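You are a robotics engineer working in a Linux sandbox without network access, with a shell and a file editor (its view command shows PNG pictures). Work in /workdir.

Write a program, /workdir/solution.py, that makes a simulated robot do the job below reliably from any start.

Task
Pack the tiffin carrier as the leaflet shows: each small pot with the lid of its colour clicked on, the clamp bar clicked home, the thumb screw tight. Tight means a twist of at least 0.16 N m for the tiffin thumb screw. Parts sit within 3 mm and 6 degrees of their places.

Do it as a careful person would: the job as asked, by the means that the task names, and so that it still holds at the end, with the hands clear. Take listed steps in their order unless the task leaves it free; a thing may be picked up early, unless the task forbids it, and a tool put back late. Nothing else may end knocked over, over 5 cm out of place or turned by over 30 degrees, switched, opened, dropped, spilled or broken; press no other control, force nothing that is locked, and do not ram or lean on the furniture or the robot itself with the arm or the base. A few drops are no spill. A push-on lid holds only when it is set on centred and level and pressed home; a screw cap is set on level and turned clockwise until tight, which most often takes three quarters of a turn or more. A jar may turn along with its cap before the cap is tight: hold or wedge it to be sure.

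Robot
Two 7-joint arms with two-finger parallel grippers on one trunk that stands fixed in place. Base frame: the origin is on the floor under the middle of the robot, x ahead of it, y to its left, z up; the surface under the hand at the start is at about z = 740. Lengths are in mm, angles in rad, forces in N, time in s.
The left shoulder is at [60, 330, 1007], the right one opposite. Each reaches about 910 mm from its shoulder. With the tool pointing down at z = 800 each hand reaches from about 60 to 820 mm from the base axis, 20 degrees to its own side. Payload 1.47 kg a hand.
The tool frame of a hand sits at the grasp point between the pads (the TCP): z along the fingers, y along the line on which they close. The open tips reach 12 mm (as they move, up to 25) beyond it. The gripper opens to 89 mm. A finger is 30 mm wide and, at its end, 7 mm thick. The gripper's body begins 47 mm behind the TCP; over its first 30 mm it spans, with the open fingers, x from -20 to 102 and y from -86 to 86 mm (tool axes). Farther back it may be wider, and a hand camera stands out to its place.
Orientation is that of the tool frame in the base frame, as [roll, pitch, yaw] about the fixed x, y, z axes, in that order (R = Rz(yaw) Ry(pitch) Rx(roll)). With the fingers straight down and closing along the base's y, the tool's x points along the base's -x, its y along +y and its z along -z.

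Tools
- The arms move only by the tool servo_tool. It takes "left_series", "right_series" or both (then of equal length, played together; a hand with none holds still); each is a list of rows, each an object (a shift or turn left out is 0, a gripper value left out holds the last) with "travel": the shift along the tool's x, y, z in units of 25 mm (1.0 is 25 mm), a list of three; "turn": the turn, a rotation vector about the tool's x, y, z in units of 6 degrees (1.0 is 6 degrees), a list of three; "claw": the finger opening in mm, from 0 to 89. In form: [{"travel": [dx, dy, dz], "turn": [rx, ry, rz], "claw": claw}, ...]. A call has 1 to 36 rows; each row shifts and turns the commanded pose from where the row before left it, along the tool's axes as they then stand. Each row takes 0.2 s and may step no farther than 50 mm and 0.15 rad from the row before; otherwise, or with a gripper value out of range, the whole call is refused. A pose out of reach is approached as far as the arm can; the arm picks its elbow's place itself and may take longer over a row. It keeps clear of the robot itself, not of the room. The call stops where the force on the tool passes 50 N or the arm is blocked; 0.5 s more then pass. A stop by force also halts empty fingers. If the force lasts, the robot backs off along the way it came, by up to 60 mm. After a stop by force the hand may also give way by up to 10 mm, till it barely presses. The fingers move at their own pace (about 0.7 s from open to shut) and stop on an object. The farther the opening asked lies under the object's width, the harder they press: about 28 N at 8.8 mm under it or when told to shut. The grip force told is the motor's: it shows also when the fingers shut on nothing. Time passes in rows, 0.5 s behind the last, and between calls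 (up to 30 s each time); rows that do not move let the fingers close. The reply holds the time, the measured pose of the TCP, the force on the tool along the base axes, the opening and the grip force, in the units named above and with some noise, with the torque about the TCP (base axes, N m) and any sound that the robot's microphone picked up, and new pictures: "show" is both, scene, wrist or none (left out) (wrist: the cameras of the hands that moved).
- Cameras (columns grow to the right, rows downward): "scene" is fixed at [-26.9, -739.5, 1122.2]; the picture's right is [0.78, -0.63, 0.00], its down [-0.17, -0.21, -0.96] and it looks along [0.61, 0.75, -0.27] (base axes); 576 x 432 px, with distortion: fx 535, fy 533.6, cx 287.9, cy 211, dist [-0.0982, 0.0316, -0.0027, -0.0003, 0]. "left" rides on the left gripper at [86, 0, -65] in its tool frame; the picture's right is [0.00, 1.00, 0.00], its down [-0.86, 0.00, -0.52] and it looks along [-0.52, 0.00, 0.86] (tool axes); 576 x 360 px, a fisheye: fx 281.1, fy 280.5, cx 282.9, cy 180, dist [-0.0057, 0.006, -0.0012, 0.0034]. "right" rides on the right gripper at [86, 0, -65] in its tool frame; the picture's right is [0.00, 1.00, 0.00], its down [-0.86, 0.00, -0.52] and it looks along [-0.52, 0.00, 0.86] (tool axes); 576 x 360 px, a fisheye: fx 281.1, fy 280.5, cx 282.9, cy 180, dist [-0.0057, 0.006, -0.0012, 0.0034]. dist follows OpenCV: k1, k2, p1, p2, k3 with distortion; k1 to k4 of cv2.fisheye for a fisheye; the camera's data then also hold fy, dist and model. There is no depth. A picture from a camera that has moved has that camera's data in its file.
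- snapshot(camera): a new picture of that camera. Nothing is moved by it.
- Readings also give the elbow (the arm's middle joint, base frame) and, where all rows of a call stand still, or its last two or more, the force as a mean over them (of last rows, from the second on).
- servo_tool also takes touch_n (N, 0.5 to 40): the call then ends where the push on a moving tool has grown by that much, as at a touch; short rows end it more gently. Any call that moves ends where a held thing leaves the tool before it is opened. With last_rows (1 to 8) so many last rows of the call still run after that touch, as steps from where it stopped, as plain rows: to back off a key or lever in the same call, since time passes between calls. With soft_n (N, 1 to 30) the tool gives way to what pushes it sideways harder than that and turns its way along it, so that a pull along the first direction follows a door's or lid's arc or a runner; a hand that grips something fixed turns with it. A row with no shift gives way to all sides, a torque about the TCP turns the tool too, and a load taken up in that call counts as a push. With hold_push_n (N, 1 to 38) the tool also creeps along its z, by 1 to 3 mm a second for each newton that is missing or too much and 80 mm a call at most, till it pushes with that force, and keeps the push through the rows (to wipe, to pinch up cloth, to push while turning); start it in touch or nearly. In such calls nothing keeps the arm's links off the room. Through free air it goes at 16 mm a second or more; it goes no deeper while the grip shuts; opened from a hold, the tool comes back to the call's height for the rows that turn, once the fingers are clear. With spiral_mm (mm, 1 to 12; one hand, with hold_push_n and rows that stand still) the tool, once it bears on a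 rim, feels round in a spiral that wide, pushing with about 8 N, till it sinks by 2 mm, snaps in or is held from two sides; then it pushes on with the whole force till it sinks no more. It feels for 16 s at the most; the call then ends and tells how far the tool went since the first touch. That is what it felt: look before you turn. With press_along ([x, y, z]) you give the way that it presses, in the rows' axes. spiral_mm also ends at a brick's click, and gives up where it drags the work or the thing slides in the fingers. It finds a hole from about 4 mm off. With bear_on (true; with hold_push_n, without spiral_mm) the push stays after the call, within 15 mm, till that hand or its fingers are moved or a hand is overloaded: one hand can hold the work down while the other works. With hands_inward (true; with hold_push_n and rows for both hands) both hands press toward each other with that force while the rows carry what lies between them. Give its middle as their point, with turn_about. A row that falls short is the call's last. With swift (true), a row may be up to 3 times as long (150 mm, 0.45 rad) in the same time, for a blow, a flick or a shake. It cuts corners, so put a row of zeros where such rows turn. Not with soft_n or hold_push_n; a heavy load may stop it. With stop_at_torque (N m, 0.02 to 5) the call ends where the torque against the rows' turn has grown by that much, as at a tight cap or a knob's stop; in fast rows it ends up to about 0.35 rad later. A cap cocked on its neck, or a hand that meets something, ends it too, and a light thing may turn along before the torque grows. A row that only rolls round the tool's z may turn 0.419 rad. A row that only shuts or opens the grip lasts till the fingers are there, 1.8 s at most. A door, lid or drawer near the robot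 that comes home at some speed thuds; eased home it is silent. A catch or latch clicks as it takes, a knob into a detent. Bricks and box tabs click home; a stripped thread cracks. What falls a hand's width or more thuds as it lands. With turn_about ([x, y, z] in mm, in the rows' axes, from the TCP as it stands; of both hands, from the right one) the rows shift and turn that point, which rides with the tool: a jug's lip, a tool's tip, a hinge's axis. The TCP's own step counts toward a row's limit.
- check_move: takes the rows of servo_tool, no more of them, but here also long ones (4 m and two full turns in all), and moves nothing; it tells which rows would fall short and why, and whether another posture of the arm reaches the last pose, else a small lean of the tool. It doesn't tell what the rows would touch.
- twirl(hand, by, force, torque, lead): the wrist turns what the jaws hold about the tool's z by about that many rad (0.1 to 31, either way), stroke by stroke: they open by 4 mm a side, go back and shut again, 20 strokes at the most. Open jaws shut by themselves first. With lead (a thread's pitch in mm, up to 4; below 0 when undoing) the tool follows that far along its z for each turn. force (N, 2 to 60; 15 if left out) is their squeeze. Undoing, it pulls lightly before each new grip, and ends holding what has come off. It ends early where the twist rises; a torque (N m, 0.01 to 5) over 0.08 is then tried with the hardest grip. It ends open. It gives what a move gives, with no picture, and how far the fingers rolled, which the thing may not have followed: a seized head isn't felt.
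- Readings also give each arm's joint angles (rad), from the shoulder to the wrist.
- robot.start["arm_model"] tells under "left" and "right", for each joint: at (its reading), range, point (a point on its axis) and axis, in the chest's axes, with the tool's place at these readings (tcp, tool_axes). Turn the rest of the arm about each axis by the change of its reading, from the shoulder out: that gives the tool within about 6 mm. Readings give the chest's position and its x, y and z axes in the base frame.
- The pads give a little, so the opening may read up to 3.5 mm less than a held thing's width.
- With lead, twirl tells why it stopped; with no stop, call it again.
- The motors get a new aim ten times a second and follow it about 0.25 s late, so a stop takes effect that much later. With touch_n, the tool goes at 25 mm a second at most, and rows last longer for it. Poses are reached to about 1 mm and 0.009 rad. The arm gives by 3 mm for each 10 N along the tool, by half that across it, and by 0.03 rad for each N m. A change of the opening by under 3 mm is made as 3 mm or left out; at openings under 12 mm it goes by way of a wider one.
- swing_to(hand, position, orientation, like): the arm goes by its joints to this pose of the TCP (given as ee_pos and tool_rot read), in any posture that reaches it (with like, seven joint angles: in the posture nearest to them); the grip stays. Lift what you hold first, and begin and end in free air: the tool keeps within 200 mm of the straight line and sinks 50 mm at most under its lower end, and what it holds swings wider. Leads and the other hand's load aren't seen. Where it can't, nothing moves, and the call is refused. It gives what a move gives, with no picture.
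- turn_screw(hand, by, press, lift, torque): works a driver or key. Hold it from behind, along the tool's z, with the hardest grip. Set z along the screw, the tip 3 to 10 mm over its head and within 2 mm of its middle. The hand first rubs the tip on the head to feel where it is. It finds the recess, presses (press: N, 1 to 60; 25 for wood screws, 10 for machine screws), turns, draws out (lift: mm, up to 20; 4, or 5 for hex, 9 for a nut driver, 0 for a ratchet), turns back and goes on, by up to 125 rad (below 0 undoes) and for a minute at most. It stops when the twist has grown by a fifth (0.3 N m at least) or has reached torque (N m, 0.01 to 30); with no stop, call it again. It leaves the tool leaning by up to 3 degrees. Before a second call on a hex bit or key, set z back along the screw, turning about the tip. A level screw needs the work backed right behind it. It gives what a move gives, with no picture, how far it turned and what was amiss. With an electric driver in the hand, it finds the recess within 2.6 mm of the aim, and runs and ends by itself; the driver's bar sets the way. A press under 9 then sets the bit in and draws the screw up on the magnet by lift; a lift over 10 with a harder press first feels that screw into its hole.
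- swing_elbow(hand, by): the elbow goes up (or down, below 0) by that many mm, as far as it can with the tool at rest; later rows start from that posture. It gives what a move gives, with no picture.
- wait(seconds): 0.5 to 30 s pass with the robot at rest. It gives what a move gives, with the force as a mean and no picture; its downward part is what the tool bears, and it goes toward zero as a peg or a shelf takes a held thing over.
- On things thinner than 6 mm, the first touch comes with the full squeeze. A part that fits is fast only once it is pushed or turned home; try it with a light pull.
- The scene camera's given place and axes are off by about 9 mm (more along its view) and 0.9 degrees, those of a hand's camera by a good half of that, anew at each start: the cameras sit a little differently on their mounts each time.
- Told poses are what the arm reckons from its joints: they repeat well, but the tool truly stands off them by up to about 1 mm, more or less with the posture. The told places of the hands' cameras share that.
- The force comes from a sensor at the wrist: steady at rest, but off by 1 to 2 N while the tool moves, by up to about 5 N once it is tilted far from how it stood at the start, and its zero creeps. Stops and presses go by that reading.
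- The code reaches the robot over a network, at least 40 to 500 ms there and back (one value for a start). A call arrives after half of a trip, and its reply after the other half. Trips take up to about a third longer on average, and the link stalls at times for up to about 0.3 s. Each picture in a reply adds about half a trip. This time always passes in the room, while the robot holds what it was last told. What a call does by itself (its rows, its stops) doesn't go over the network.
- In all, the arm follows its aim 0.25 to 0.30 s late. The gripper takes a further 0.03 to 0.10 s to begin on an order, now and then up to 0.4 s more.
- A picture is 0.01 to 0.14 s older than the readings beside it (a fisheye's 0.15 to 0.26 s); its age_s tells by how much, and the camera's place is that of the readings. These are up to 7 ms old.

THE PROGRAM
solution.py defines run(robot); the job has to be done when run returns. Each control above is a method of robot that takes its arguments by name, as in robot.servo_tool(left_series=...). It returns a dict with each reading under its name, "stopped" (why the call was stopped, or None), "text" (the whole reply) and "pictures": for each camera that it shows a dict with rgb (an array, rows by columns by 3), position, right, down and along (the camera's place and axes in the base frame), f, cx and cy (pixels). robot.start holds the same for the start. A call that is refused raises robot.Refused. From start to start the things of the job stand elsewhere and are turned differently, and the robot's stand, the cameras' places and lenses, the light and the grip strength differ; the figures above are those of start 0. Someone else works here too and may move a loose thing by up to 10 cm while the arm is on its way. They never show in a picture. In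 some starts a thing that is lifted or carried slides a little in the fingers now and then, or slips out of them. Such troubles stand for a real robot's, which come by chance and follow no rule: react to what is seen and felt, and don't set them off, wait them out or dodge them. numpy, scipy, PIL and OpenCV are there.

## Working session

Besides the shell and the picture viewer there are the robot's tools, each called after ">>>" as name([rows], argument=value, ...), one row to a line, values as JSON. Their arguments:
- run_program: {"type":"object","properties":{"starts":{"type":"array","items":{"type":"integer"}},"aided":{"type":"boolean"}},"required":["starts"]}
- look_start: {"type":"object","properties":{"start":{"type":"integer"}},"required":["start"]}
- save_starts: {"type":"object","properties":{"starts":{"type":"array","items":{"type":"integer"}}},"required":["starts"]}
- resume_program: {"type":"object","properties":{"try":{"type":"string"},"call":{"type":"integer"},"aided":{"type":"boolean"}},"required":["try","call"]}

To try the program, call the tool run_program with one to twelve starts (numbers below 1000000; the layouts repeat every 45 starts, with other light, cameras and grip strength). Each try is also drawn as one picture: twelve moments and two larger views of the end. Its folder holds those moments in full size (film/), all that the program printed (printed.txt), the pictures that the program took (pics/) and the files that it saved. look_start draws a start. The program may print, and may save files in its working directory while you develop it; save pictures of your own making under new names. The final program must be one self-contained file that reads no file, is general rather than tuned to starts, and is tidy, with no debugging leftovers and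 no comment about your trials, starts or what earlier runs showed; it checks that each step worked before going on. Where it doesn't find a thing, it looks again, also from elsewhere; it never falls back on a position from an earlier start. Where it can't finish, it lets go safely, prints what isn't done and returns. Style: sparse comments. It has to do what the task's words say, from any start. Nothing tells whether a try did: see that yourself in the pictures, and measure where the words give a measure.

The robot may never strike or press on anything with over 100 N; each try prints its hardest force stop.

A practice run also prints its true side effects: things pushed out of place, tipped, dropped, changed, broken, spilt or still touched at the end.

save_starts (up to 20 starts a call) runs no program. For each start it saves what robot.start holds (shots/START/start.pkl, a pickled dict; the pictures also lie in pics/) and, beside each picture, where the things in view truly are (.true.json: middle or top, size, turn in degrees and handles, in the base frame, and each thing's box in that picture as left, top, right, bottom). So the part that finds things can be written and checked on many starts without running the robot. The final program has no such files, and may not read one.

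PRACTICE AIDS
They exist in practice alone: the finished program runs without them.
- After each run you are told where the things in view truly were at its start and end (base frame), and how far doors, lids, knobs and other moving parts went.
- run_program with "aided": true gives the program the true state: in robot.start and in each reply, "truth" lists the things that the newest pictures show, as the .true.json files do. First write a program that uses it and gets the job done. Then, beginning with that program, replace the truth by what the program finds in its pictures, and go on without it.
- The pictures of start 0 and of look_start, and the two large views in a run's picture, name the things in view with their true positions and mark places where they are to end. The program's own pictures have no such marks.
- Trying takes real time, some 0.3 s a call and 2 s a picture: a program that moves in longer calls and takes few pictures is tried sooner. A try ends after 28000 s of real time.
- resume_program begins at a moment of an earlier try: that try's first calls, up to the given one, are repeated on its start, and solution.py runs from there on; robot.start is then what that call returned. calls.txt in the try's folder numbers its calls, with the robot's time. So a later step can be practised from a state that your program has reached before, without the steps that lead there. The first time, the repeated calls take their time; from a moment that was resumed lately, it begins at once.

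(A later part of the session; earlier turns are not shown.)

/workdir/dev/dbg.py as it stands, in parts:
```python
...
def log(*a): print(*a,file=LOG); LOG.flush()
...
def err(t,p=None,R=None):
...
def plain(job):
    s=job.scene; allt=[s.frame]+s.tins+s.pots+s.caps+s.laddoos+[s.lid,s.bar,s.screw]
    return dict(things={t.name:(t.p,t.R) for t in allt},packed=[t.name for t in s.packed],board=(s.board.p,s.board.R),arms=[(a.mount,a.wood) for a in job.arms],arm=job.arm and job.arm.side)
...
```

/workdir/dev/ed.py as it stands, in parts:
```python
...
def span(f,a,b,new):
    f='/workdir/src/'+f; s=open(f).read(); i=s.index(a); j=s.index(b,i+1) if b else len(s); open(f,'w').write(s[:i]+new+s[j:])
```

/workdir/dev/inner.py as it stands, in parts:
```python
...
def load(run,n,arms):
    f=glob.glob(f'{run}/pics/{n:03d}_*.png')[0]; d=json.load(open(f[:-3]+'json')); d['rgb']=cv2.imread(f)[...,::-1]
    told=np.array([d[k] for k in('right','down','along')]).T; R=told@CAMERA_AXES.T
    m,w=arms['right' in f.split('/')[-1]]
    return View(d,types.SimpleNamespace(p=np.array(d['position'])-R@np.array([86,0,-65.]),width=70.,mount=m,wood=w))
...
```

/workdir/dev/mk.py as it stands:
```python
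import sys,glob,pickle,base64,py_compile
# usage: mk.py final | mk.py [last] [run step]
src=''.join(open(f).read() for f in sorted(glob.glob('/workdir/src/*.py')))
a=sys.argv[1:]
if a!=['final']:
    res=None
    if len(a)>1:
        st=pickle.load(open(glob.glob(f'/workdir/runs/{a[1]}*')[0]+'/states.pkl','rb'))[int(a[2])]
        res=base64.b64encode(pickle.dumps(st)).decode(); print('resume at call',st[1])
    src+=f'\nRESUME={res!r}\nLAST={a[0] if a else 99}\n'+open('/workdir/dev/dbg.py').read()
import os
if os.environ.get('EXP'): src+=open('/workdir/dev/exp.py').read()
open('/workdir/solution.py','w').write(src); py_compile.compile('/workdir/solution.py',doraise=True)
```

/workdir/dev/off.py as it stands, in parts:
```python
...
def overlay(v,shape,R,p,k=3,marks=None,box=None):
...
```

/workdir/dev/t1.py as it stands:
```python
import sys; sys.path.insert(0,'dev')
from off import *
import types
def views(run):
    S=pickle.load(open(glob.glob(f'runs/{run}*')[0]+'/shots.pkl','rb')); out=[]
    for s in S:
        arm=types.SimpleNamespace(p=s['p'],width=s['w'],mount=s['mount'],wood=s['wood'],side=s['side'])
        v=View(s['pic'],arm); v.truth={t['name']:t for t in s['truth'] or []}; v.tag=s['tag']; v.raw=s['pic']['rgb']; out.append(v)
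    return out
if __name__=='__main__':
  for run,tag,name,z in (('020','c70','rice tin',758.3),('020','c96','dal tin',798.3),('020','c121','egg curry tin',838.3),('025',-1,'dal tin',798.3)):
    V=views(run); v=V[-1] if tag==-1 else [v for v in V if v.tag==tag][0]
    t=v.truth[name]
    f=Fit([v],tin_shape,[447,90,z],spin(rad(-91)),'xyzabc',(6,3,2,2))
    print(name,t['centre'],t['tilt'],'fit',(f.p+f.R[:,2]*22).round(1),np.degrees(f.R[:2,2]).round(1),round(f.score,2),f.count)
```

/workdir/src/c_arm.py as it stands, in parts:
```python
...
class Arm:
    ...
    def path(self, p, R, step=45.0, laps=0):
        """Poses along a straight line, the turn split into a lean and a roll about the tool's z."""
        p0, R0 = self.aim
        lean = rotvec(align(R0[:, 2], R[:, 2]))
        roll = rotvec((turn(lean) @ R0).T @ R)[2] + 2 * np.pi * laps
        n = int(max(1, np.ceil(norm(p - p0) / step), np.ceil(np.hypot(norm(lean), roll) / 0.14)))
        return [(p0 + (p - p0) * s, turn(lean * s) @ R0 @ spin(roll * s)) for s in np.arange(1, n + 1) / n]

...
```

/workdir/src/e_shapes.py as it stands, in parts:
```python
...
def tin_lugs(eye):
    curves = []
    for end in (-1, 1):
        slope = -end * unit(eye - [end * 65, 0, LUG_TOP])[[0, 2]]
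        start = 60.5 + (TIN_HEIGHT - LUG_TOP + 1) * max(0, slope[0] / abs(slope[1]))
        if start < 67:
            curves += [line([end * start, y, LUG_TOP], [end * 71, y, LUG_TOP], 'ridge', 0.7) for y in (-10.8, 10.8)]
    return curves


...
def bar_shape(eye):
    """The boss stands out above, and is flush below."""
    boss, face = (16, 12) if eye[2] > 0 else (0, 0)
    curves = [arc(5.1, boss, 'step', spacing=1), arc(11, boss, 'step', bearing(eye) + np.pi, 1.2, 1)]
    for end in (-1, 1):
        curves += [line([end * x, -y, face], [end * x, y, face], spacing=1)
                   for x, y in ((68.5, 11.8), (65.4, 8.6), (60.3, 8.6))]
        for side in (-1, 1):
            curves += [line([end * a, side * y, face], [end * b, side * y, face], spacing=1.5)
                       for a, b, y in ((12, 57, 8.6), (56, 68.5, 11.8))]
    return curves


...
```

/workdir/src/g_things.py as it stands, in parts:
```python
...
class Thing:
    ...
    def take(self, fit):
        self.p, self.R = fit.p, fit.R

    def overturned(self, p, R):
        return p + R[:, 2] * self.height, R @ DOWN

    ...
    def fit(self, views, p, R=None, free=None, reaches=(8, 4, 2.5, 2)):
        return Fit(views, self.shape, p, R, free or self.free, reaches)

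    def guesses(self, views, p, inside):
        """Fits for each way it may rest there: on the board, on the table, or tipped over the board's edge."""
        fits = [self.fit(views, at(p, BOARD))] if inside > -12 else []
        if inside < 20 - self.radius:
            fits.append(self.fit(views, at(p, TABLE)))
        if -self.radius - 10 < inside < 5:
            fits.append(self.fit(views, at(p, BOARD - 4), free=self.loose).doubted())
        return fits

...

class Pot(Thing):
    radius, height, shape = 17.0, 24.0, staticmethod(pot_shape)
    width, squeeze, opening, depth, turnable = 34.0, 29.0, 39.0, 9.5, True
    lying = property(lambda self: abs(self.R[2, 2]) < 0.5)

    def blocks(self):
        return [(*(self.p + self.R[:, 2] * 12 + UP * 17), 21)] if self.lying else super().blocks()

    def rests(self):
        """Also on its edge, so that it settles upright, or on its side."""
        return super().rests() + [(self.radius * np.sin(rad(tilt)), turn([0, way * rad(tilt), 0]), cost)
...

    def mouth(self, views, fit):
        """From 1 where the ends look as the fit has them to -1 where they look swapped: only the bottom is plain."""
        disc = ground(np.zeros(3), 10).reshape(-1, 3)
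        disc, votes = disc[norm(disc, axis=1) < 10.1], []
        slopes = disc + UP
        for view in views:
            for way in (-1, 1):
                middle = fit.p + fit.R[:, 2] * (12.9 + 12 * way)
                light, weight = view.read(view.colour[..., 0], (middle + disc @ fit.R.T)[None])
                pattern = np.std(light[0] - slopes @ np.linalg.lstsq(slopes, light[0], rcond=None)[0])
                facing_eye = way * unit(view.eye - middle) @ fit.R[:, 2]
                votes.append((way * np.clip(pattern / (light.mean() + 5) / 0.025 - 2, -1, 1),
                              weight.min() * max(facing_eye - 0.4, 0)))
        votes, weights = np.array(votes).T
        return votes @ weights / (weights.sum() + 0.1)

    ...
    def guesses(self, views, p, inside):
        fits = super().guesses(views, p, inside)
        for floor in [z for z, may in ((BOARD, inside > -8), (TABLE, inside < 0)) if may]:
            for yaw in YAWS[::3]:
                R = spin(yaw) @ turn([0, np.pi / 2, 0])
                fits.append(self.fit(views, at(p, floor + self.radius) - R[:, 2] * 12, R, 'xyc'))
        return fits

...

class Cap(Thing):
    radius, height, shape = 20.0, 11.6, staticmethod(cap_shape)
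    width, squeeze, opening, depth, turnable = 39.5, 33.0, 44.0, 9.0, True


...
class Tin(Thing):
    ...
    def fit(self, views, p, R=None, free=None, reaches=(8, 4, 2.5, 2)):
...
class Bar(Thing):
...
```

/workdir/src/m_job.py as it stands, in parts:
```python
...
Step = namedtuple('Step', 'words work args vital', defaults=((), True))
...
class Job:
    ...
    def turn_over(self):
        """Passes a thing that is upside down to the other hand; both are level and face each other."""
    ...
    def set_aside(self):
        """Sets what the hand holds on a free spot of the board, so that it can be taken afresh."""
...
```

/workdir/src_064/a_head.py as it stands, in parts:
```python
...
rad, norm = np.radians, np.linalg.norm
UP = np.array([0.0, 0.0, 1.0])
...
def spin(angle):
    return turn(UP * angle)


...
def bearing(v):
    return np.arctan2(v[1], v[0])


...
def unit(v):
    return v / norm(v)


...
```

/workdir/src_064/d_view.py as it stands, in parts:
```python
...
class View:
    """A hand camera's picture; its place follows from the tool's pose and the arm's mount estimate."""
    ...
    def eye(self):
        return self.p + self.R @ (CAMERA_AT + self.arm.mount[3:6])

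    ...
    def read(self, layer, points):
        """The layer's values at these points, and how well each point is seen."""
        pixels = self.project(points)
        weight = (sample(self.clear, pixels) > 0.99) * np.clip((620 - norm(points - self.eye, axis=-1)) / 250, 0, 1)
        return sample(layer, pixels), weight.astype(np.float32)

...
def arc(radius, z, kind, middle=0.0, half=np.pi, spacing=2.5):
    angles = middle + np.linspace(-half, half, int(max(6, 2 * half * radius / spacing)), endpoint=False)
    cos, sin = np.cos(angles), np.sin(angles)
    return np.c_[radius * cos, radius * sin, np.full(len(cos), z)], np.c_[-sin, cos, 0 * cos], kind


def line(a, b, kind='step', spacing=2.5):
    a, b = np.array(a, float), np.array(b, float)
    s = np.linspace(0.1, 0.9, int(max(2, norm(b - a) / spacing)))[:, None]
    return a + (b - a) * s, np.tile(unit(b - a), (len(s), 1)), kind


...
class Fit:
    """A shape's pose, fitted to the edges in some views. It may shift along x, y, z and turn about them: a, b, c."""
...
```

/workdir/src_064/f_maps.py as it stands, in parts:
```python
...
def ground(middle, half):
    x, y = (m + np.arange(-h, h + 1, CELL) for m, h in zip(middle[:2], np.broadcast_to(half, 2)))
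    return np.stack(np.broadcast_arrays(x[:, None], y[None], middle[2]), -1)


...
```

```bash
cd /workdir && python3 - <<'E'
import sys; sys.path.insert(0,'dev'); from ed import *
span('g_things.py','''    def mouth(self, views, fit):''','''    def guesses(self, views, p, inside):
        fits = super().guesses''','')
sub('g_things.py','''class Pot(Thing):
''','''class Cup(Thing):
    """A pot or its lid: open at one end, which lies along its z or against it."""
    turnable = True

    def mouth(self, views, fit):
        """From 1 where the ends look as the fit has them to -1 where they look swapped: the closed one is plain."""
        disc = ground(np.zeros(3), 16).reshape(-1, 3)
        disc, votes = disc[norm(disc, axis=1) < self.radius - 4.9], []
        slopes = disc + UP
        for view in views:
            for way, height in ((-1, 0.8), (1, self.height)):
                middle = fit.p + fit.R[:, 2] * height
                light, weight = view.read(view.colour[..., 0], (middle + disc @ fit.R.T)[None])
                pattern = np.std(light[0] - slopes @ np.linalg.lstsq(slopes, light[0], rcond=None)[0])
                facing_eye = way * unit(view.eye - middle) @ fit.R[:, 2]
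                votes.append((way * self.opens * np.clip(pattern / (light.mean() + 5) / 0.025 - 2, -1, 1),
                              weight.min() * max(facing_eye - 0.4, 0)))
        votes, weights = np.array(votes).T
        return votes @ weights / (weights.sum() + 0.1)

    def likeness(self, views, fit):
        likeness = super().likeness(views, fit)
        if fit.R[2, 2] > 0.5:
            return likeness
        mouth = self.mouth(views, fit)
        return likeness * (0.7 + 0.25 * mouth if fit.R[2, 2] > -0.5 else 0.6 + mouth)


class Pot(Cup):
''')
sub('g_things.py',"depth, turnable = 34.0, 29.0, 39.0, 9.5, True","depth, opens = 34.0, 29.0, 39.0, 9.5, 1")
sub('g_things.py',"depth, turnable = 39.5, 33.0, 44.0, 9.0, True","depth, opens = 39.5, 33.0, 44.0, 9.0, -1")
sub('g_things.py',"class Cap(Thing)","class Cap(Cup)")
E
cat > dev/inv2.py <<'E'
from t1 import *
def one(run):
    out=[]
    S=pickle.load(open(f'runs/{run}/shots.pkl','rb'))
    for name,T in (('pickle pot lid',Cap('','red')),('chutney pot lid',Cap('','green')),('pickle pot',Pot('','red')),('chutney pot',Pot('','green')),('tiffin clamp bar',Bar(''))):
        V=[];last=None
        for k,s in enumerate(S):
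            t={t['name']:t for t in s['truth'] or []}.get(name)
            if not t or k<17 or min(t['tilt'],180-t['tilt'])>5 or t['centre'][2]>775: continue
            c=np.array(t['centre'])
            if norm((s['p']-c)[:2])>15 or s['w']<T.width+8: continue
            if last is None or norm(c-last)>2: V=[]
            last=c
            V.append(View(s['pic'],types.SimpleNamespace(p=s['p'],width=s['w'],mount=s['mount'],wood=s['wood'],side=s['side'])))
            W=sorted(V,key=lambda v:norm(v.eye-c))[:2]; d=norm(W[0].eye-c)
            pose=(c-UP*T.height/2,spin(rad(t['yaw'])))
            sc=[]
            for P in (pose,T.overturned(*pose)):
                fs=[T.fit(W,*P,reaches=r) for r in ((8,4,2.5,2),(3,2))]
                sc.append(max(f.score*T.likeness(W,f) for f in fs))
            out.append((run,name,t['tilt']>90,d,sc[0],sc[1],sc[0]-sc[1],k))
    return out
runs=[r[5:] for r in sorted(glob.glob('runs/'+sys.argv[1]+'*')) if glob.glob(r+'/shots.pkl')]
R=[]
for r in runs: R+=one(r)
for name in ('pickle pot lid','chutney pot lid','pickle pot','chutney pot','tiffin clamp bar'):
    for inv in (False,True):
        for lo,hi in ((0,170),(170,240),(240,380)):
            a=np.array([r[4:7] for r in R if r[1]==name and r[2]==inv and lo<r[3]<=hi])
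            if len(a): print(name.ljust(16),'inv' if inv else 'up ',lo,len(a),*[np.round(np.percentile(a[:,j],[0,5,50,95,100])*100).astype(int) for j in range(3)])
print([r for r in R if (r[6]>0)==r[2]])
E
time timeout 500 python3 dev/inv2.py '0[56]'; timeout 100 python3 dev/t28.py
```

```text
pickle pot lid   up  0 58 [67 75 89 98 99] [-29 -29 -27 -23  -4] [ 71 100 115 127 128]
pickle pot lid   up  170 50 [68 72 80 88 98] [-29 -28 -25 -23 -22] [ 90  95 105 116 127]
pickle pot lid   up  240 51 [ 69  70  76  84 100] [-25 -21 -19 -18 -18] [ 87  88  95 106 125]
pickle pot lid   inv 0 1 [81 81 81 81 81] [116 116 116 116 116] [-35 -35 -35 -35 -35]
pickle pot lid   inv 170 1 [88 88 88 88 88] [133 133 133 133 133] [-45 -45 -45 -45 -45]
pickle pot lid   inv 240 1 [100 100 100 100 100] [145 145 145 145 145] [-45 -45 -45 -45 -45]
chutney pot lid  up  0 52 [48 75 83 92 92] [-29 -28 -25 -17   2] [ 63  96 107 120 120]
chutney pot lid  up  170 50 [62 75 81 93 97] [-31 -30 -26 -24 -21] [ 83  99 107 123 127]
chutney pot lid  up  240 51 [ 74  76  83 100 100] [-25 -25 -21 -19 -19] [ 93  94 104 125 125]
chutney pot lid  inv 0 1 [78 78 78 78 78] [118 118 118 118 118] [-40 -40 -40 -40 -40]
chutney pot lid  inv 170 1 [88 88 88 88 88] [132 132 132 132 132] [-43 -43 -43 -43 -43]
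chutney pot lid  inv 240 1 [99 99 99 99 99] [143 143 143 143 143] [-44 -44 -44 -44 -44]
pickle pot       up  0 54 [70 72 86 94 94] [-22 -19 -15 -13 -12] [ 83  87 102 111 114]
pickle pot       up  170 54 [64 65 77 88 89] [-25 -21 -17 -12 -10] [ 77  80  93 109 109]
pickle pot       up  240 49 [55 61 73 86 89] [-21 -15 -12  -7  -6] [ 65  71  86 100 104]
pickle pot       inv 0 1 [49 49 49 49 49] [98 98 98 98 98] [-50 -50 -50 -50 -50]
pickle pot       inv 170 1 [54 54 54 54 54] [99 99 99 99 99] [-45 -45 -45 -45 -45]
pickle pot       inv 240 1 [51 51 51 51 51] [94 94 94 94 94] [-42 -42 -42 -42 -42]
chutney pot      up  0 57 [47 62 73 81 83] [-26 -23 -17 -11 -10] [ 60  74  89 101 105]
chutney pot      up  170 57 [54 68 74 80 84] [-23 -21 -18 -15 -10] [ 70  84  92 100 104]
chutney pot      up  240 57 [52 63 74 81 83] [-19 -15 -13  -7   8] [51 75 86 94 97]
chutney pot      inv 0 1 [45 45 45 45 45] [90 90 90 90 90] [-44 -44 -44 -44 -44]
chutney pot      inv 170 1 [41 41 41 41 41] [90 90 90 90 90] [-49 -49 -49 -49 -49]
chutney pot      inv 240 1 [50 50 50 50 50] [95 95 95 95 95] [-45 -45 -45 -45 -45]
tiffin clamp bar up  0 50 [68 73 82 92 93] [67 73 78 83 86] [-3 -1  3 13 17]
tiffin clamp bar up  170 50 [72 78 89 96 97] [68 74 80 85 88] [ 0  1  8 14 18]
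tiffin clamp bar up  240 50 [ 77  81  94  98 100] [67 73 81 89 91] [ 3  5 12 18 18]
tiffin clamp bar inv 170 1 [68 68 68 68 68] [84 84 84 84 84] [-16 -16 -16 -16 -16]
tiffin clamp bar inv 240 1 [72 72 72 72 72] [86 86 86 86 86] [-14 -14 -14 -14 -14]
[('050_start97', 'tiffin clamp bar', False, np.float64(189.37422054863669), np.float64(0.8794252271635358), np.float64(0.8806042131511331), np.float64(-0.0011789859875973585), 92), ('050_start97', 'tiffin clamp bar', False, np.float64(140.658008846488), np.float64(0.7534148657885826), np.float64(0.7705692963565999), np.float64(-0.017154430568017243), 93), ('052_start94', 'tiffin clamp bar', False, np.float64(148.58372625815136), np.float64(0.7221664102030539), np.float64(0.7512101209210144), np.float64(-0.029043710717960414), 91), ('052_start99', 'tiffin clamp bar', False, np.float64(149.63265251191245), np.float64(0.7781300757944165), np.float64(0.7918699312553135), np.float64(-0.013739855460896955), 91), ('060_start118', 'tiffin clamp bar', False, np.float64(150.1306583800522), np.float64(0.7944763772849551), np.float64(0.7986099037252792), np.float64(-0.0041335264403240535), 115), ('063_start78', 'tiffin clamp bar', False, np.float64(155.0940997091905), np.float64(0.7345316475598623), np.float64(0.7465656335979034), np.float64(-0.012033986038041067), 98)]
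62
51 [ 253. -245.  757.]
   0.54 0.77 [ 254.2 -244.6  757. ] [-0.98  0.18  0.  ] 0.0 [ 0.04 69.98  0.21]
   0.46 0.66 [ 251.4 -244.2  757. ] [ 0.99 -0.15  0.  ] 0.0 [ 0.05 71.61  0.21]
   0.43 0.43 [ 254.7 -244.7  752. ] [0. 0. 1.] 0.85 [  0.07 143.     0.97]
52 [ 253. -245.  757.]
   0.49 0.70 [ 253.8 -244.4  757. ] [-0.99  0.17  0.  ] 0.0 [ 0.02 62.82  0.36]
   0.43 0.62 [ 251.7 -244.1  757. ] [ 0.99 -0.16  0.  ] 0.0 [ 0.02 63.27  0.37]
   0.31 0.31 [ 251.7 -244.5  752. ] [0. 0. 1.] 0.83 [  0.14 177.23   0.9 ]
53 [ 253. -245.  757.]
   0.61 0.81 [ 253.4 -244.4  757. ] [-0.99  0.17  0.  ] 0.24 [ 0.03 54.27  0.5 ]
   0.32 0.55 [ 251.4 -244.1  757. ] [ 0.99 -0.16  0.  ] -0.43 [ 0.03 54.53  0.51]
   0.31 0.31 [ 248.6 -243.6  752. ] [0. 0. 1.] 0.8 [  0.22 155.15   0.79]
54 [ 325. -203.  769.]
   0.60 0.86 [ 325.2 -204.   769. ] [-0.52  0.85  0.  ] 0.0 [ 0.11 61.97  0.26]
   0.48 0.69 [ 324.2 -202.2  769. ] [ 0.5  -0.86  0.  ] 0.0 [ 0.11 62.13  0.26]
   0.47 0.47 [ 324.  -202.2  764. ] [0. 0. 1.] 0.85 [ 0.06 95.53  0.95]
55 [ 325. -203.  769.]
   0.66 0.76 [ 325.4 -203.4  769. ] [-0.51  0.86  0.  ] 0.69 [ 0.08 91.15  0.62]
   0.35 0.66 [ 324.3 -201.8  769. ] [ 0.49 -0.87  0.  ] -0.69 [ 0.08 91.    0.62]
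   0.39 0.39 [ 327.  -206.3  764. ] [0. 0. 1.] 0.06 [  0.04 141.39   0.71]
56 [ 325. -203.  769.]
   0.63 0.70 [ 325.4 -203.8  769. ] [-0.51  0.86  0.  ] 0.81 [ 0.09 90.5   0.83]
   0.47 0.94 [ 324.4 -202.   769. ] [ 0.51 -0.86  0.  ] -0.81 [ 0.09 90.22  0.83]
   0.37 0.37 [ 326.9 -206.6  764. ] [0. 0. 1.] 0.39 [  0.09 124.71   0.46]
real	0m41.255s
user	0m36.544s
sys	0m4.059s
```

```bash
cd /workdir && python3 - <<'E'
import sys; sys.path.insert(0,'dev'); from ed import *
sub('g_things.py','''    def likeness(self, views, fit):
        return 1.0

    def guesses(self, views, p, inside):
        maps''','''    def likeness(self, views, fit):
        """With the wrong face taken for the upper one, the hole seems off the middle."""
        hole = Fit(views, lambda eye: bar_shape(eye)[:1], fit.p, fit.R, 'xy', (5, 3, 2))
        return 1 - 0.15 * np.clip(norm(hole.p - fit.p) - 0.3, 0, 2) - 0.05 * (fit.R[2, 2] < 0)

    def guesses(self, views, p, inside):
        maps''')
s=open('dev/inv2.py').read()
s=s.replace("for name,T in ((","for name,T in [x for x in ((").replace("Bar(''))):","Bar(''))) if len(sys.argv)<3 or sys.argv[2] in x[0]]:")
open('dev/inv2.py','w').write(s)
E
time timeout 500 python3 dev/inv2.py '0[456]' bar
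```

```text
tiffin clamp bar up  0 74 [68 71 82 92 93] [56 62 72 77 80] [-1  3 10 20 26]
tiffin clamp bar up  170 74 [69 75 89 95 97] [54 65 75 80 84] [ 1  5 13 21 24]
tiffin clamp bar up  240 74 [ 69  77  93  98 100] [56 62 74 81 85] [ 5 11 19 25 31]
tiffin clamp bar inv 170 1 [59 59 59 59 59] [65 65 65 65 65] [-6 -6 -6 -6 -6]
tiffin clamp bar inv 240 1 [57 57 57 57 57] [63 63 63 63 63] [-6 -6 -6 -6 -6]
[('052_start94', 'tiffin clamp bar', False, np.float64(148.58372625815136), np.float64(0.7034101618488153), np.float64(0.7136496148749636), np.float64(-0.01023945302614826), 91)]
real	0m20.625s
user	0m16.603s
sys	0m2.358s
```

```bash
cd /workdir && cat > dev/inv3.py <<'E'
from t1 import *
from PIL import Image
T=Bar(''); tiles=[]
for run,ks in (('065_start86',(19,20,41,42,43)),('052_start94',(91,))):
    S=pickle.load(open(glob.glob(f'runs/{run}*')[0]+'/shots.pkl','rb'))
    for k in ks:
        s=S[k]; v=View(s['pic'],types.SimpleNamespace(p=s['p'],width=s['w'],mount=s['mount'],wood=s['wood'],side=s['side'])); v.raw=s['pic']['rgb']
        t={t['name']:t for t in s['truth']}['tiffin clamp bar']; c=np.array(t['centre'])
        pose=(c-UP*8,spin(rad(t['yaw']))); col=[]
        for P in (pose,T.overturned(*pose)):
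            f=T.fit([v],*P); h=Fit([v], lambda eye: bar_shape(eye)[:1], f.p, f.R, 'xy', (5, 3, 2))
            print(run,k,t['tilt'],round(f.R[2,2]),'sc %.2f'%f.score,'err',(f.p-c)[:2],'hole',(h.p-f.p)@f.R,'%.2f'%h.score)
            if (f.R[2,2]<0)==(t['tilt']>90): tiles.append(overlay(v,bar_shape,f.R,f.p,k=4,box=860)[:,290:570])
Image.fromarray(np.hstack(tiles)).save('dev/a.png')
E
python3 dev/inv3.py
```

```text
065_start86 19 0 1 sc 0.87 err [0.53 0.11] hole [0.14 0.06 0.  ] 0.97
065_start86 19 0 -1 sc 0.79 err [0.56 0.  ] hole [-0.03  0.04  0.  ] 0.97
065_start86 20 0 1 sc 0.77 err [0.38 0.01] hole [0.3  0.04 0.  ] 0.81
065_start86 20 0 -1 sc 0.79 err [ 0.44 -0.45] hole [ 0.16 -0.02  0.  ] 0.81
065_start86 41 180 1 sc 0.72 err [-0.11  0.08] hole [-0.14  1.63  0.  ] 0.45
065_start86 41 180 -1 sc 0.86 err [ 0.23 -0.15] hole [0.5  1.68 0.  ] 0.42
065_start86 42 180 1 sc 0.62 err [-0.45 -0.01] hole [-0.16 -0.87  0.  ] 0.42
065_start86 42 180 -1 sc 0.81 err [ 0.02 -0.02] hole [ 0.18 -1.22  0.  ] 0.41
065_start86 43 180 1 sc 0.61 err [-2.31  1.85] hole [ 1.41 -0.41  0.  ] 0.35
065_start86 43 180 -1 sc 0.80 err [0.46 0.78] hole [-0.54  0.02  0.  ] 0.35
052_start94 91 0 1 sc 0.66 err [-1.    0.07] hole [-0.77 -0.09  0.  ] 0.81
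052_start94 91 0 -1 sc 0.70 err [-0.82  0.7 ] hole [ 0.13 -0.27  0.  ] 0.81
```

View /workdir/dev/a.png

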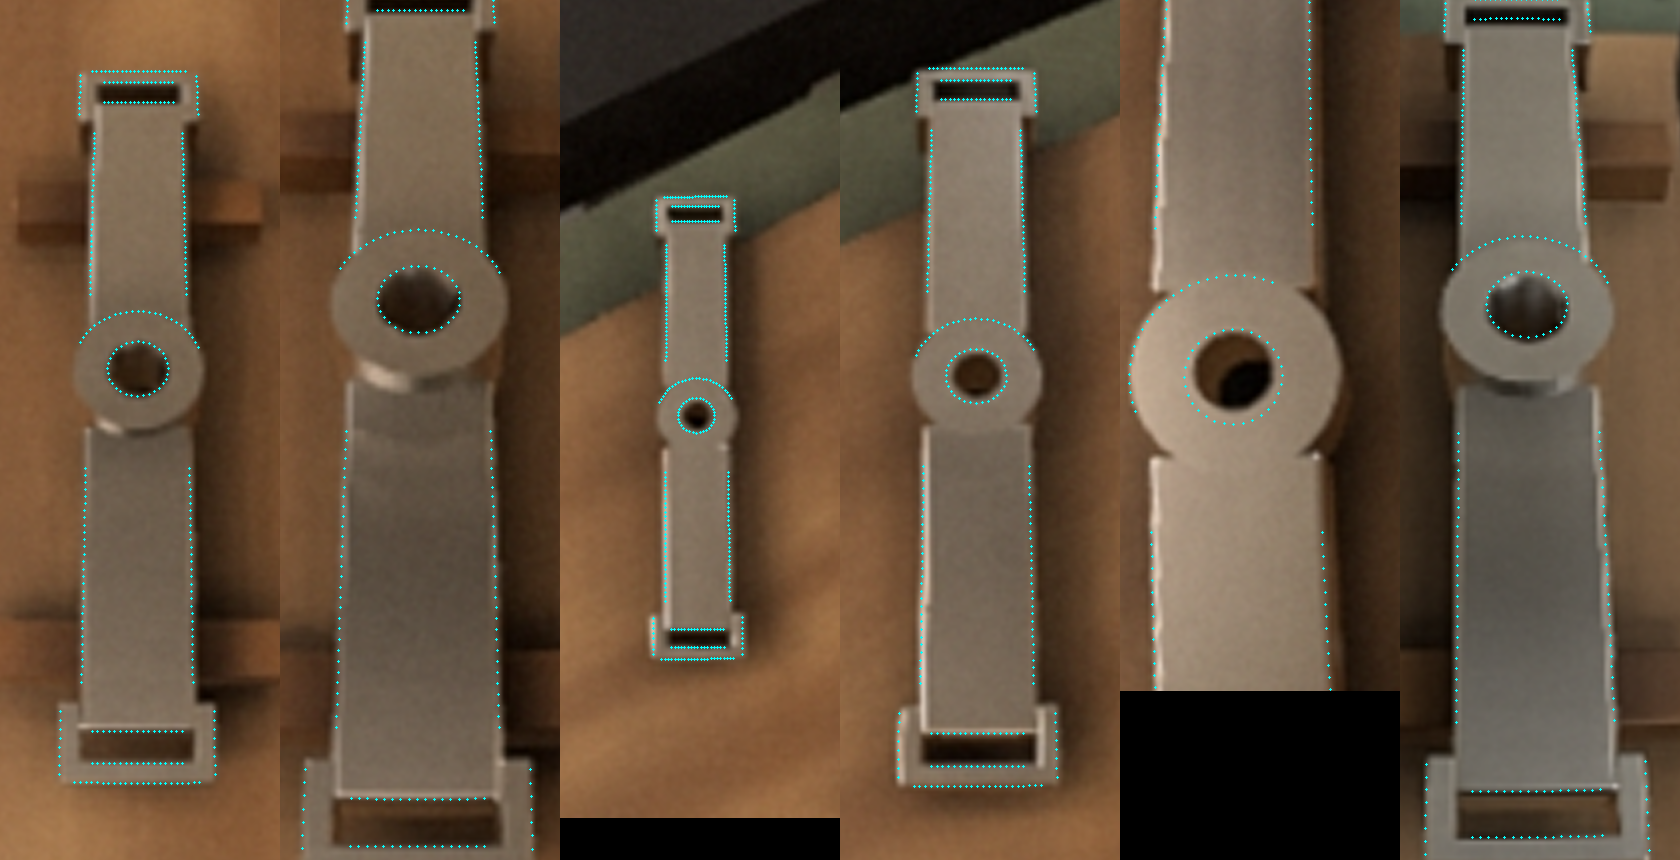

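```bash
cd /workdir && python3 - <<'E'
import sys; sys.path.insert(0,'dev'); from ed import *
span('e_shapes.py','''    """The boss stands out above, and is flush below."""''','    for end in (-1, 1):\n        curves += [line([end * x, -y, face]','''    """Above, a boss stands out and the hole is wider."""
    face, curves = 0, [arc(4.1, 0, 'step', spacing=0.8)]
    if eye[2] > 0:
        face, curves = 12, [arc(5.1, 16, 'step', spacing=1), arc(11, 16, 'step', bearing(eye) + np.pi, 1.2, 1)]
''')
span('g_things.py','''        """With the wrong face taken''','''
    def guesses(self, views, p, inside):
        maps''','''        """The hole tells best which face is up."""
        hole = Fit(views, lambda eye: bar_shape(eye)[:1], fit.p, fit.R, 'xy', (3, 2))
        return 0.65 + 0.35 * hole.score
''')
E
time timeout 500 python3 dev/inv2.py '0[456]' bar; python3 dev/inv3.py
```

```text
tiffin clamp bar up  0 74 [65 67 80 90 93] [56 58 64 69 72] [-3  2 15 29 32]
tiffin clamp bar up  170 74 [63 71 86 94 97] [61 63 70 76 80] [-4  2 16 26 29]
tiffin clamp bar up  240 74 [ 69  77  94  98 100] [67 70 79 91 92] [-21  -1  12  25  27]
tiffin clamp bar inv 170 1 [55 55 55 55 55] [97 97 97 97 97] [-42 -42 -42 -42 -42]
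tiffin clamp bar inv 240 1 [57 57 57 57 57] [100 100 100 100 100] [-43 -43 -43 -43 -43]
[('043_start55', 'tiffin clamp bar', False, np.float64(314.26855119311136), np.float64(0.6901842198075813), np.float64(0.9026845637583892), np.float64(-0.21250034395080797), 92), ('043_start55', 'tiffin clamp bar', False, np.float64(197.9158061285425), np.float64(0.6981256556002398), np.float64(0.7424813440189431), np.float64(-0.0443556884187033), 93), ('049_start22', 'tiffin clamp bar', False, np.float64(328.2074625984574), np.float64(0.721832193214335), np.float64(0.8187919463087249), np.float64(-0.09695975309438987), 99), ('049_start24', 'tiffin clamp bar', False, np.float64(151.74489073633717), np.float64(0.647506812685348), np.float64(0.6520527311001136), np.float64(-0.004545918414765593), 93), ('049_start70', 'tiffin clamp bar', False, np.float64(204.21960087529192), np.float64(0.7507150984164361), np.float64(0.7549793095637993), np.float64(-0.004264211147363195), 93), ('049_start70', 'tiffin clamp bar', False, np.float64(155.73496272223628), np.float64(0.6654763961860024), np.float64(0.6995214583559891), np.float64(-0.034045062169986706), 94), ('050_start101', 'tiffin clamp bar', False, np.float64(315.83150387640137), np.float64(0.7720202684900492), np.float64(0.785234899328859), np.float64(-0.013214630838809804), 89), ('054_start115', 'tiffin clamp bar', False, np.float64(321.54798538808274), np.float64(0.9072076013387956), np.float64(0.916066844683178), np.float64(-0.008859243344382373), 97), ('060_start154', 'tiffin clamp bar', False, np.float64(321.16005821706347), np.float64(0.7682773497762666), np.float64(0.8422818791946308), np.float64(-0.07400452941836422), 93), ('063_start163', 'tiffin clamp bar', False, np.float64(316.0189010720725), np.float64(0.8133657394114001), np.float64(0.8288590604026845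), np.float64(-0.01549332099128442), 95)]
065_start86 19 0 1 sc 0.87 err [0.53 0.11] hole [0.14 0.06 0.  ] 0.97
065_start86 19 0 -1 sc 0.74 err [0.55 0.01] hole [-0.52  0.87  0.  ] 0.55
065_start86 20 0 1 sc 0.77 err [0.38 0.01] hole [0.3  0.04 0.  ] 0.81
065_start86 20 0 -1 sc 0.74 err [ 0.44 -0.5 ] hole [ 0.15 -1.15  0.  ] 0.57
065_start86 41 180 1 sc 0.72 err [-0.11  0.08] hole [-0.14  1.63  0.  ] 0.45
065_start86 41 180 -1 sc 1.00 err [ 0.21 -0.19] hole [0.   0.19 0.  ] 1.00
065_start86 42 180 1 sc 0.62 err [-0.45 -0.01] hole [-0.16 -0.87  0.  ] 0.42
065_start86 42 180 -1 sc 0.96 err [0.02 0.02] hole [0.06 0.09 0.  ] 1.00
065_start86 43 180 1 sc 0.61 err [-2.31  1.85] hole [ 1.41 -0.41  0.  ] 0.35
065_start86 43 180 -1 sc 0.97 err [0.15 0.93] hole [ 0.25 -0.02  0.  ] 1.00
052_start94 91 0 1 sc 0.66 err [-1.    0.07] hole [-0.77 -0.09  0.  ] 0.81
052_start94 91 0 -1 sc 0.63 err [-0.79  0.69] hole [0.62 0.62 0.  ] 0.44
real	0m18.495s
user	0m15.386s
sys	0m2.327s
```

```bash
cd /workdir && python3 - <<'E'
import sys; sys.path.insert(0,'dev'); from ed import *
sub('g_things.py',"        return 0.65 + 0.35 * hole.score\n","        return 0.3 * hole.score + (0.7 if fit.R[2, 2] > 0 else 0.52)\n")
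E
timeout 500 python3 dev/inv2.py '0[456]' bar | cut -c1-400; cat dev/det6.py | head -30; ls runs/064_start41/pics | head -3; cat runs/064_start41/pics/424_right.json | cut -c1-600
```

```text
tiffin clamp bar up  0 74 [65 68 80 90 93] [45 47 52 56 59] [10 16 28 40 43]
tiffin clamp bar up  170 74 [64 72 87 94 97] [50 52 57 62 65] [10 16 29 38 42]
tiffin clamp bar up  240 74 [ 69  77  94  98 100] [54 57 65 75 76] [-4 13 27 38 41]
tiffin clamp bar inv 170 1 [56 56 56 56 56] [80 80 80 80 80] [-23 -23 -23 -23 -23]
tiffin clamp bar inv 240 1 [59 59 59 59 59] [82 82 82 82 82] [-23 -23 -23 -23 -23]
[('043_start55', 'tiffin clamp bar', False, np.float64(314.26855119311136), np.float64(0.6996387981611097), np.float64(0.7402013422818793), np.float64(-0.04056254412076954), 92)]
__name__='x'
exec(open('dev/det3.py').read())
ims=[];lab=[]
for st in (0,4,8,7):
    V,T,arms=load(RUNS[st]); S=Scene(); cal=pickle.load(open(f'dev/cal_{st}.pkl','rb'))
    for k,a in arms.items(): a.mount,a.wood=cal[k]
    for t in S.pots:
        c=at([x for x in T if x['name']==t.name][0]['centre'],752)
        vs=sorted(facing(V,c,17),key=lambda v:norm(v.eye-c)); f=t.fit(vs,c)
        for v in vs[:3]:
            g=t.fit([v],f.p); ims.append(overlay(v,pot_shape,g.R,g.p,k=6,box=300)); lab.append('%d %.2f'%(st,g.score))
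sheet(ims,'dev/a.png',6,1,lab)
000_left.json
000_left.png
000_right.json
{"position": [484.7, -439.7, 1074.2], "right": [-0.9999, -0.0091, -0.0063], "down": [-0.011, 0.8557, 0.5173], "along": [0.0007, 0.5173, -0.8557], "f": 281.1, "cx": 282.9, "cy": 180.0, "fy": 280.5, "dist": [-0.0057, 0.006, -0.0012, 0.0034], "model": "fisheye", "age_s": 0.194}
```

```bash
cd /workdir && cat > dev/exp.py <<'E'

def flip(job,t):
    if job.scene.frame.p[1]<0: return
    for _ in range(4):
        if job.take(t) : break
        job.set_aside()
    h=job.hold; h.p,h.R=t.overturned(h.p,h.R)
    h.measure=lambda v:None
    job.turn_over(); log('    turned',job.hold is not h, job.hold.p, job.hold.R[:,2])
    job.set_aside(); log('    flipped',t.name,err(t))
    if t is not job.scene.bar or job.scene.frame.p[1]>150: t.p=t.p+[12,-9,0]
_steps0=_steps
def _steps(job):
    s=job.scene; L=_steps0(job)
    k=int(job.left.p[0]*10)%2
    return L[:5]+[Step('flip '+t.name,lambda t:flip(job,t),(t,)) for t in (s.bar,s.caps[k],s.pots[1-k])]+L[5:]
E
EXP=1 python3 dev/mk.py
```

```text
(no output)
```

>>> run_program(starts=[41,83,87,88], aided=true)

```text
start 41: the program ran to its end; ended at 762 s after 423 calls; force stops 0; side effects: none; picture: runs/066_start41/film.png
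truly, at the start (base frame, mm): rice tin middle [510.0, 140.0, 774.0], turned 175.0 degrees; dal tin middle [485.0, 340.0, 774.0], turned -90.0 degrees; egg curry tin middle [319.0, 369.0, 774.0], turned -19.0 degrees; divided tin middle [309.0, 174.0, 774.0], turned 138.0 degrees; chutney pot middle [205.0, -53.0, 757.0], turned -94.0 degrees; laddoo middle [322.0, -88.0, 768.0], turned 23.0 degrees; pickle pot middle [325.0, -214.0, 764.0], turned 20.0 degrees; laddoo middle [406.0, -432.0, 768.0], turned -153.0 degrees; tiffin lid middle [563.0, -185.0, 765.0], turned 60.0 degrees; chutney pot lid middle [320.0, 16.0, 758.0], turned -110.0 degrees; pickle pot lid middle [316.0, -370.0, 758.0], turned 56.0 degrees; tiffin clamp bar middle [485.0, -355.0, 770.0], turned -90.0 degrees; tiffin thumb screw middle [384.0, -309.0, 767.0], turned 117.0 degrees; tiffin frame middle [450.0, -10.0, 856.0], turned -90.0 degrees; tiffin parts board middle [400.0, -10.0, 757.0], turned -90.0 degrees; tiffin leaflet middle [782.0, 55.0, 873.0], turned -86.0 degrees
truly, at the end (base frame, mm): rice tin middle [449.0, -11.0, 780.0], turned 89.0 degrees; dal tin middle [449.0, -10.0, 820.0], turned -91.0 degrees; egg curry tin middle [450.0, -10.0, 860.0], turned -90.0 degrees; divided tin middle [450.0, -10.0, 900.0], turned 90.0 degrees; chutney pot middle [205.0, -53.0, 757.0], turned -94.0 degrees; laddoo middle [322.0, -88.0, 768.0], turned 23.0 degrees; pickle pot middle [415.0, -14.0, 895.0], turned 1.0 degrees; laddoo middle [406.0, -432.0, 768.0], turned -153.0 degrees; tiffin lid middle [563.0, -185.0, 765.0], turned 60.0 degrees; chutney pot lid middle [320.0, 16.0, 758.0], turned -110.0 degrees; pickle pot lid middle [316.0, -370.0, 758.0], turned 56.0 degrees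; tiffin clamp bar middle [485.0, -355.0, 770.0], turned -90.0 degrees; tiffin thumb screw middle [386.0, -307.0, 767.0], turned 52.0 degrees
  !! set_aside
  !! TROUBLE 102 the dal tin does not go into its place
Trouble: the dal tin does not go into its place
  !! set_aside
  !! TROUBLE 132 the dal tin does not go into its place
Trouble: the dal tin does not go into its place
  !! set_aside
  !! TROUBLE 158 the dal tin does not go into its place
Trouble: the dal tin does not go into its place
  !! set_aside
  !! TROUBLE 195 the dal tin does not go into its place
Trouble: the dal tin does not go into its place
  !! set_aside
  !! TROUBLE 228 the dal tin does not go into its place
Trouble: the dal tin does not go into its place
  !! TROUBLE 326 stopped in row 11 (right hand): the held thing left the tool; the commanded pose is now the measured
Trouble: stopped in row 11 (right hand): the held thing left the tool; the commanded pose is now the measured one
  !! TROUBLE 339 the pickle pot could not be gripped again
Trouble: the pickle pot could not be gripped again
  !! TROUBLE 352 the pickle pot could not be gripped again
Trouble: the pickle pot could not be gripped again
  !! TROUBLE 366 the pickle pot could not be gripped again
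Trouble: the pickle pot could not be gripped again
  !! TROUBLE 380 the pickle pot could not be gripped again
Trouble: the pickle pot could not be gripped again
  !! TROUBLE 393 the pickle pot could not be gripped again
Trouble: the pickle pot could not be gripped again
  !! TROUBLE 406 the pickle pot could not be gripped again
Trouble: the pickle pot could not be gripped again
  !! TROUBLE 420 the pickle pot could not be gripped again
Trouble: the pickle pot could not be gripped again
Not done: the pickle pot in its compartment; the chutney pot in its compartment; the pickle pot lid clicked on; the chutney pot lid clicked on; the closed pots centred; the first laddoo in its place; the second laddoo in its place; the pots still in their places; the lid on; the clamp bar clicked home; the thumb screw in the bar; the thumb screw tight
steps done 8 calls 423 shots 89 826s

start 83: the program ran to its end; ended at 1630 s after 707 calls; force stops 0; side effects: none; picture: runs/066_start83/film.png
truly, at the start (base frame, mm): rice tin middle [546.0, 238.0, 774.0], turned -6.0 degrees; dal tin middle [528.0, 505.0, 774.0], turned 93.0 degrees; egg curry tin middle [358.0, 513.0, 774.0], turned -11.0 degrees; divided tin middle [370.0, 265.0, 774.0], turned -90.0 degrees; chutney pot middle [461.0, -248.0, 764.0], turned 156.0 degrees; laddoo middle [286.0, 55.0, 768.0], turned -18.0 degrees; pickle pot middle [341.0, -41.0, 764.0], turned -161.0 degrees; laddoo middle [291.0, -315.0, 768.0], turned 16.0 degrees; tiffin lid middle [605.0, -105.0, 765.0], turned 92.0 degrees; chutney pot lid middle [388.0, 50.0, 758.0], turned -1.0 degrees; pickle pot lid middle [318.0, 129.0, 758.0], turned -105.0 degrees; tiffin clamp bar middle [535.0, -255.0, 770.0],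 turned -90.0 degrees; tiffin thumb screw middle [374.0, -256.0, 767.0], turned -61.0 degrees; tiffin frame middle [500.0, 90.0, 856.0], turned -90.0 degrees; tiffin parts board middle [450.0, 90.0, 757.0], turned -90.0 degrees
truly, at the end (base frame, mm): rice tin middle [500.0, 89.0, 780.0], turned 87.0 degrees; dal tin middle [500.0, 89.0, 820.0], turned 88.0 degrees; egg curry tin middle [500.0, 89.0, 860.0], turned -91.0 degrees; divided tin middle [500.0, 89.0, 900.0], turned -92.0 degrees; tiffin lid middle [500.0, 88.0, 931.0], turned 51.0 degrees; tiffin clamp bar middle [500.0, 90.0, 957.0], turned -92.0 degrees; tiffin thumb screw middle [500.0, 90.0, 964.0], turned -83.0 degrees
  !! set_aside
  !! set_aside
  !! set_aside
  !! set_aside
  !! set_aside
  !! set_aside
  !! set_aside
  !! set_aside
steps done 20 calls 707 shots 131 1831s

start 87: the program ran to its end; ended at 1630 s after 734 calls; force stops 0; side effects: none; picture: runs/066_start87/film.png
truly, at the start (base frame, mm): rice tin middle [561.0, 358.0, 774.0], turned 73.0 degrees; dal tin middle [575.0, 520.0, 774.0], turned -2.0 degrees; egg curry tin middle [371.0, 616.0, 774.0], turned -55.0 degrees; divided tin middle [370.0, 365.0, 774.0], turned -90.0 degrees; chutney pot middle [426.0, -38.0, 764.0], turned 172.0 degrees; laddoo middle [473.0, -153.0, 768.0], turned 15.0 degrees; pickle pot middle [401.0, 225.0, 764.0], turned -111.0 degrees; laddoo middle [431.0, 27.0, 768.0], turned -178.0 degrees; tiffin lid middle [594.0, 0.0, 765.0], turned -176.0 degrees; chutney pot lid middle [332.0, 144.0, 758.0], turned 163.0 degrees; pickle pot lid middle [303.0, 17.0, 758.0], turned 43.0 degrees; tiffin clamp bar middle [535.0, -155.0, 770.0], turned -90.0 degrees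; tiffin thumb screw middle [478.0, -207.0, 767.0], turned 180.0 degrees; tiffin frame middle [500.0, 190.0, 856.0], turned -90.0 degrees; tiffin parts board middle [450.0, 190.0, 757.0], turned -90.0 degrees
truly, at the end (base frame, mm): rice tin middle [497.0, 190.0, 780.0], turned -90.0 degrees; dal tin middle [497.0, 190.0, 820.0], turned -90.0 degrees; egg curry tin middle [498.0, 189.0, 860.0], turned 90.0 degrees; divided tin middle [498.0, 189.0, 900.0], turned -90.0 degrees; tiffin lid middle [498.0, 189.0, 931.0], turned -146.0 degrees; tiffin clamp bar middle [498.0, 190.0, 957.0], turned -90.0 degrees; tiffin thumb screw middle [498.0, 190.0, 964.0], turned 94.0 degrees; tiffin frame middle [498.0, 190.0, 856.0], turned -90.0 degrees; tiffin parts board middle [450.0, 190.0, 757.0], turned -90.0 degrees
  !! set_aside
  !! set_aside
  !! set_aside
  !! set_aside
  !! set_aside
  !! set_aside
  !! set_aside
  !! set_aside
  !! set_aside
steps done 20 calls 734 shots 138 1835s

start 88: the program ran to its end; ended at 1482 s after 691 calls; force stops 0; side effects: none; picture: runs/066_start88/film.png
truly, at the start (base frame, mm): rice tin middle [684.0, 249.0, 771.0], turned -92.0 degrees; dal tin middle [649.0, 451.0, 774.0], turned 139.0 degrees; egg curry tin middle [424.0, 512.0, 774.0], turned 22.0 degrees; divided tin middle [394.0, 254.0, 774.0], turned -69.0 degrees; chutney pot middle [396.0, 128.0, 764.0], turned 168.0 degrees; laddoo middle [419.0, -201.0, 768.0], turned 103.0 degrees; pickle pot middle [516.0, -26.0, 764.0], turned 18.0 degrees; laddoo middle [482.0, -433.0, 758.0], turned -143.0 degrees; tiffin lid middle [646.0, -74.0, 765.0], turned 64.0 degrees; chutney pot lid middle [438.0, -28.0, 758.0], turned 127.0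 degrees; pickle pot lid middle [358.0, -294.0, 758.0], turned -174.0 degrees; tiffin clamp bar middle [585.0, -255.0, 770.0], turned -90.0 degrees; tiffin thumb screw middle [410.0, -341.0, 756.0], turned -19.0 degrees; tiffin frame middle [550.0, 90.0, 856.0], turned -90.0 degrees; tiffin parts board middle [500.0, 90.0, 757.0], turned -90.0 degrees
truly, at the end (base frame, mm): rice tin middle [545.0, 89.0, 780.0], turned -88.0 degrees; dal tin middle [545.0, 89.0, 820.0], turned 92.0 degrees; egg curry tin middle [545.0, 90.0, 860.0], turned -88.0 degrees; divided tin middle [545.0, 90.0, 900.0], turned -88.0 degrees; tiffin lid middle [545.0, 89.0, 932.0], turned 35.0 degrees; tiffin clamp bar middle [546.0, 91.0, 957.0], turned -88.0 degrees; tiffin thumb screw middle [546.0, 91.0, 964.0], turned -85.0 degrees
  !! set_aside
  !! set_aside
  !! set_aside
  !! set_aside
  !! set_aside
  !! set_aside
  !! set_aside
steps done 20 calls 691 shots 126 1705s
```

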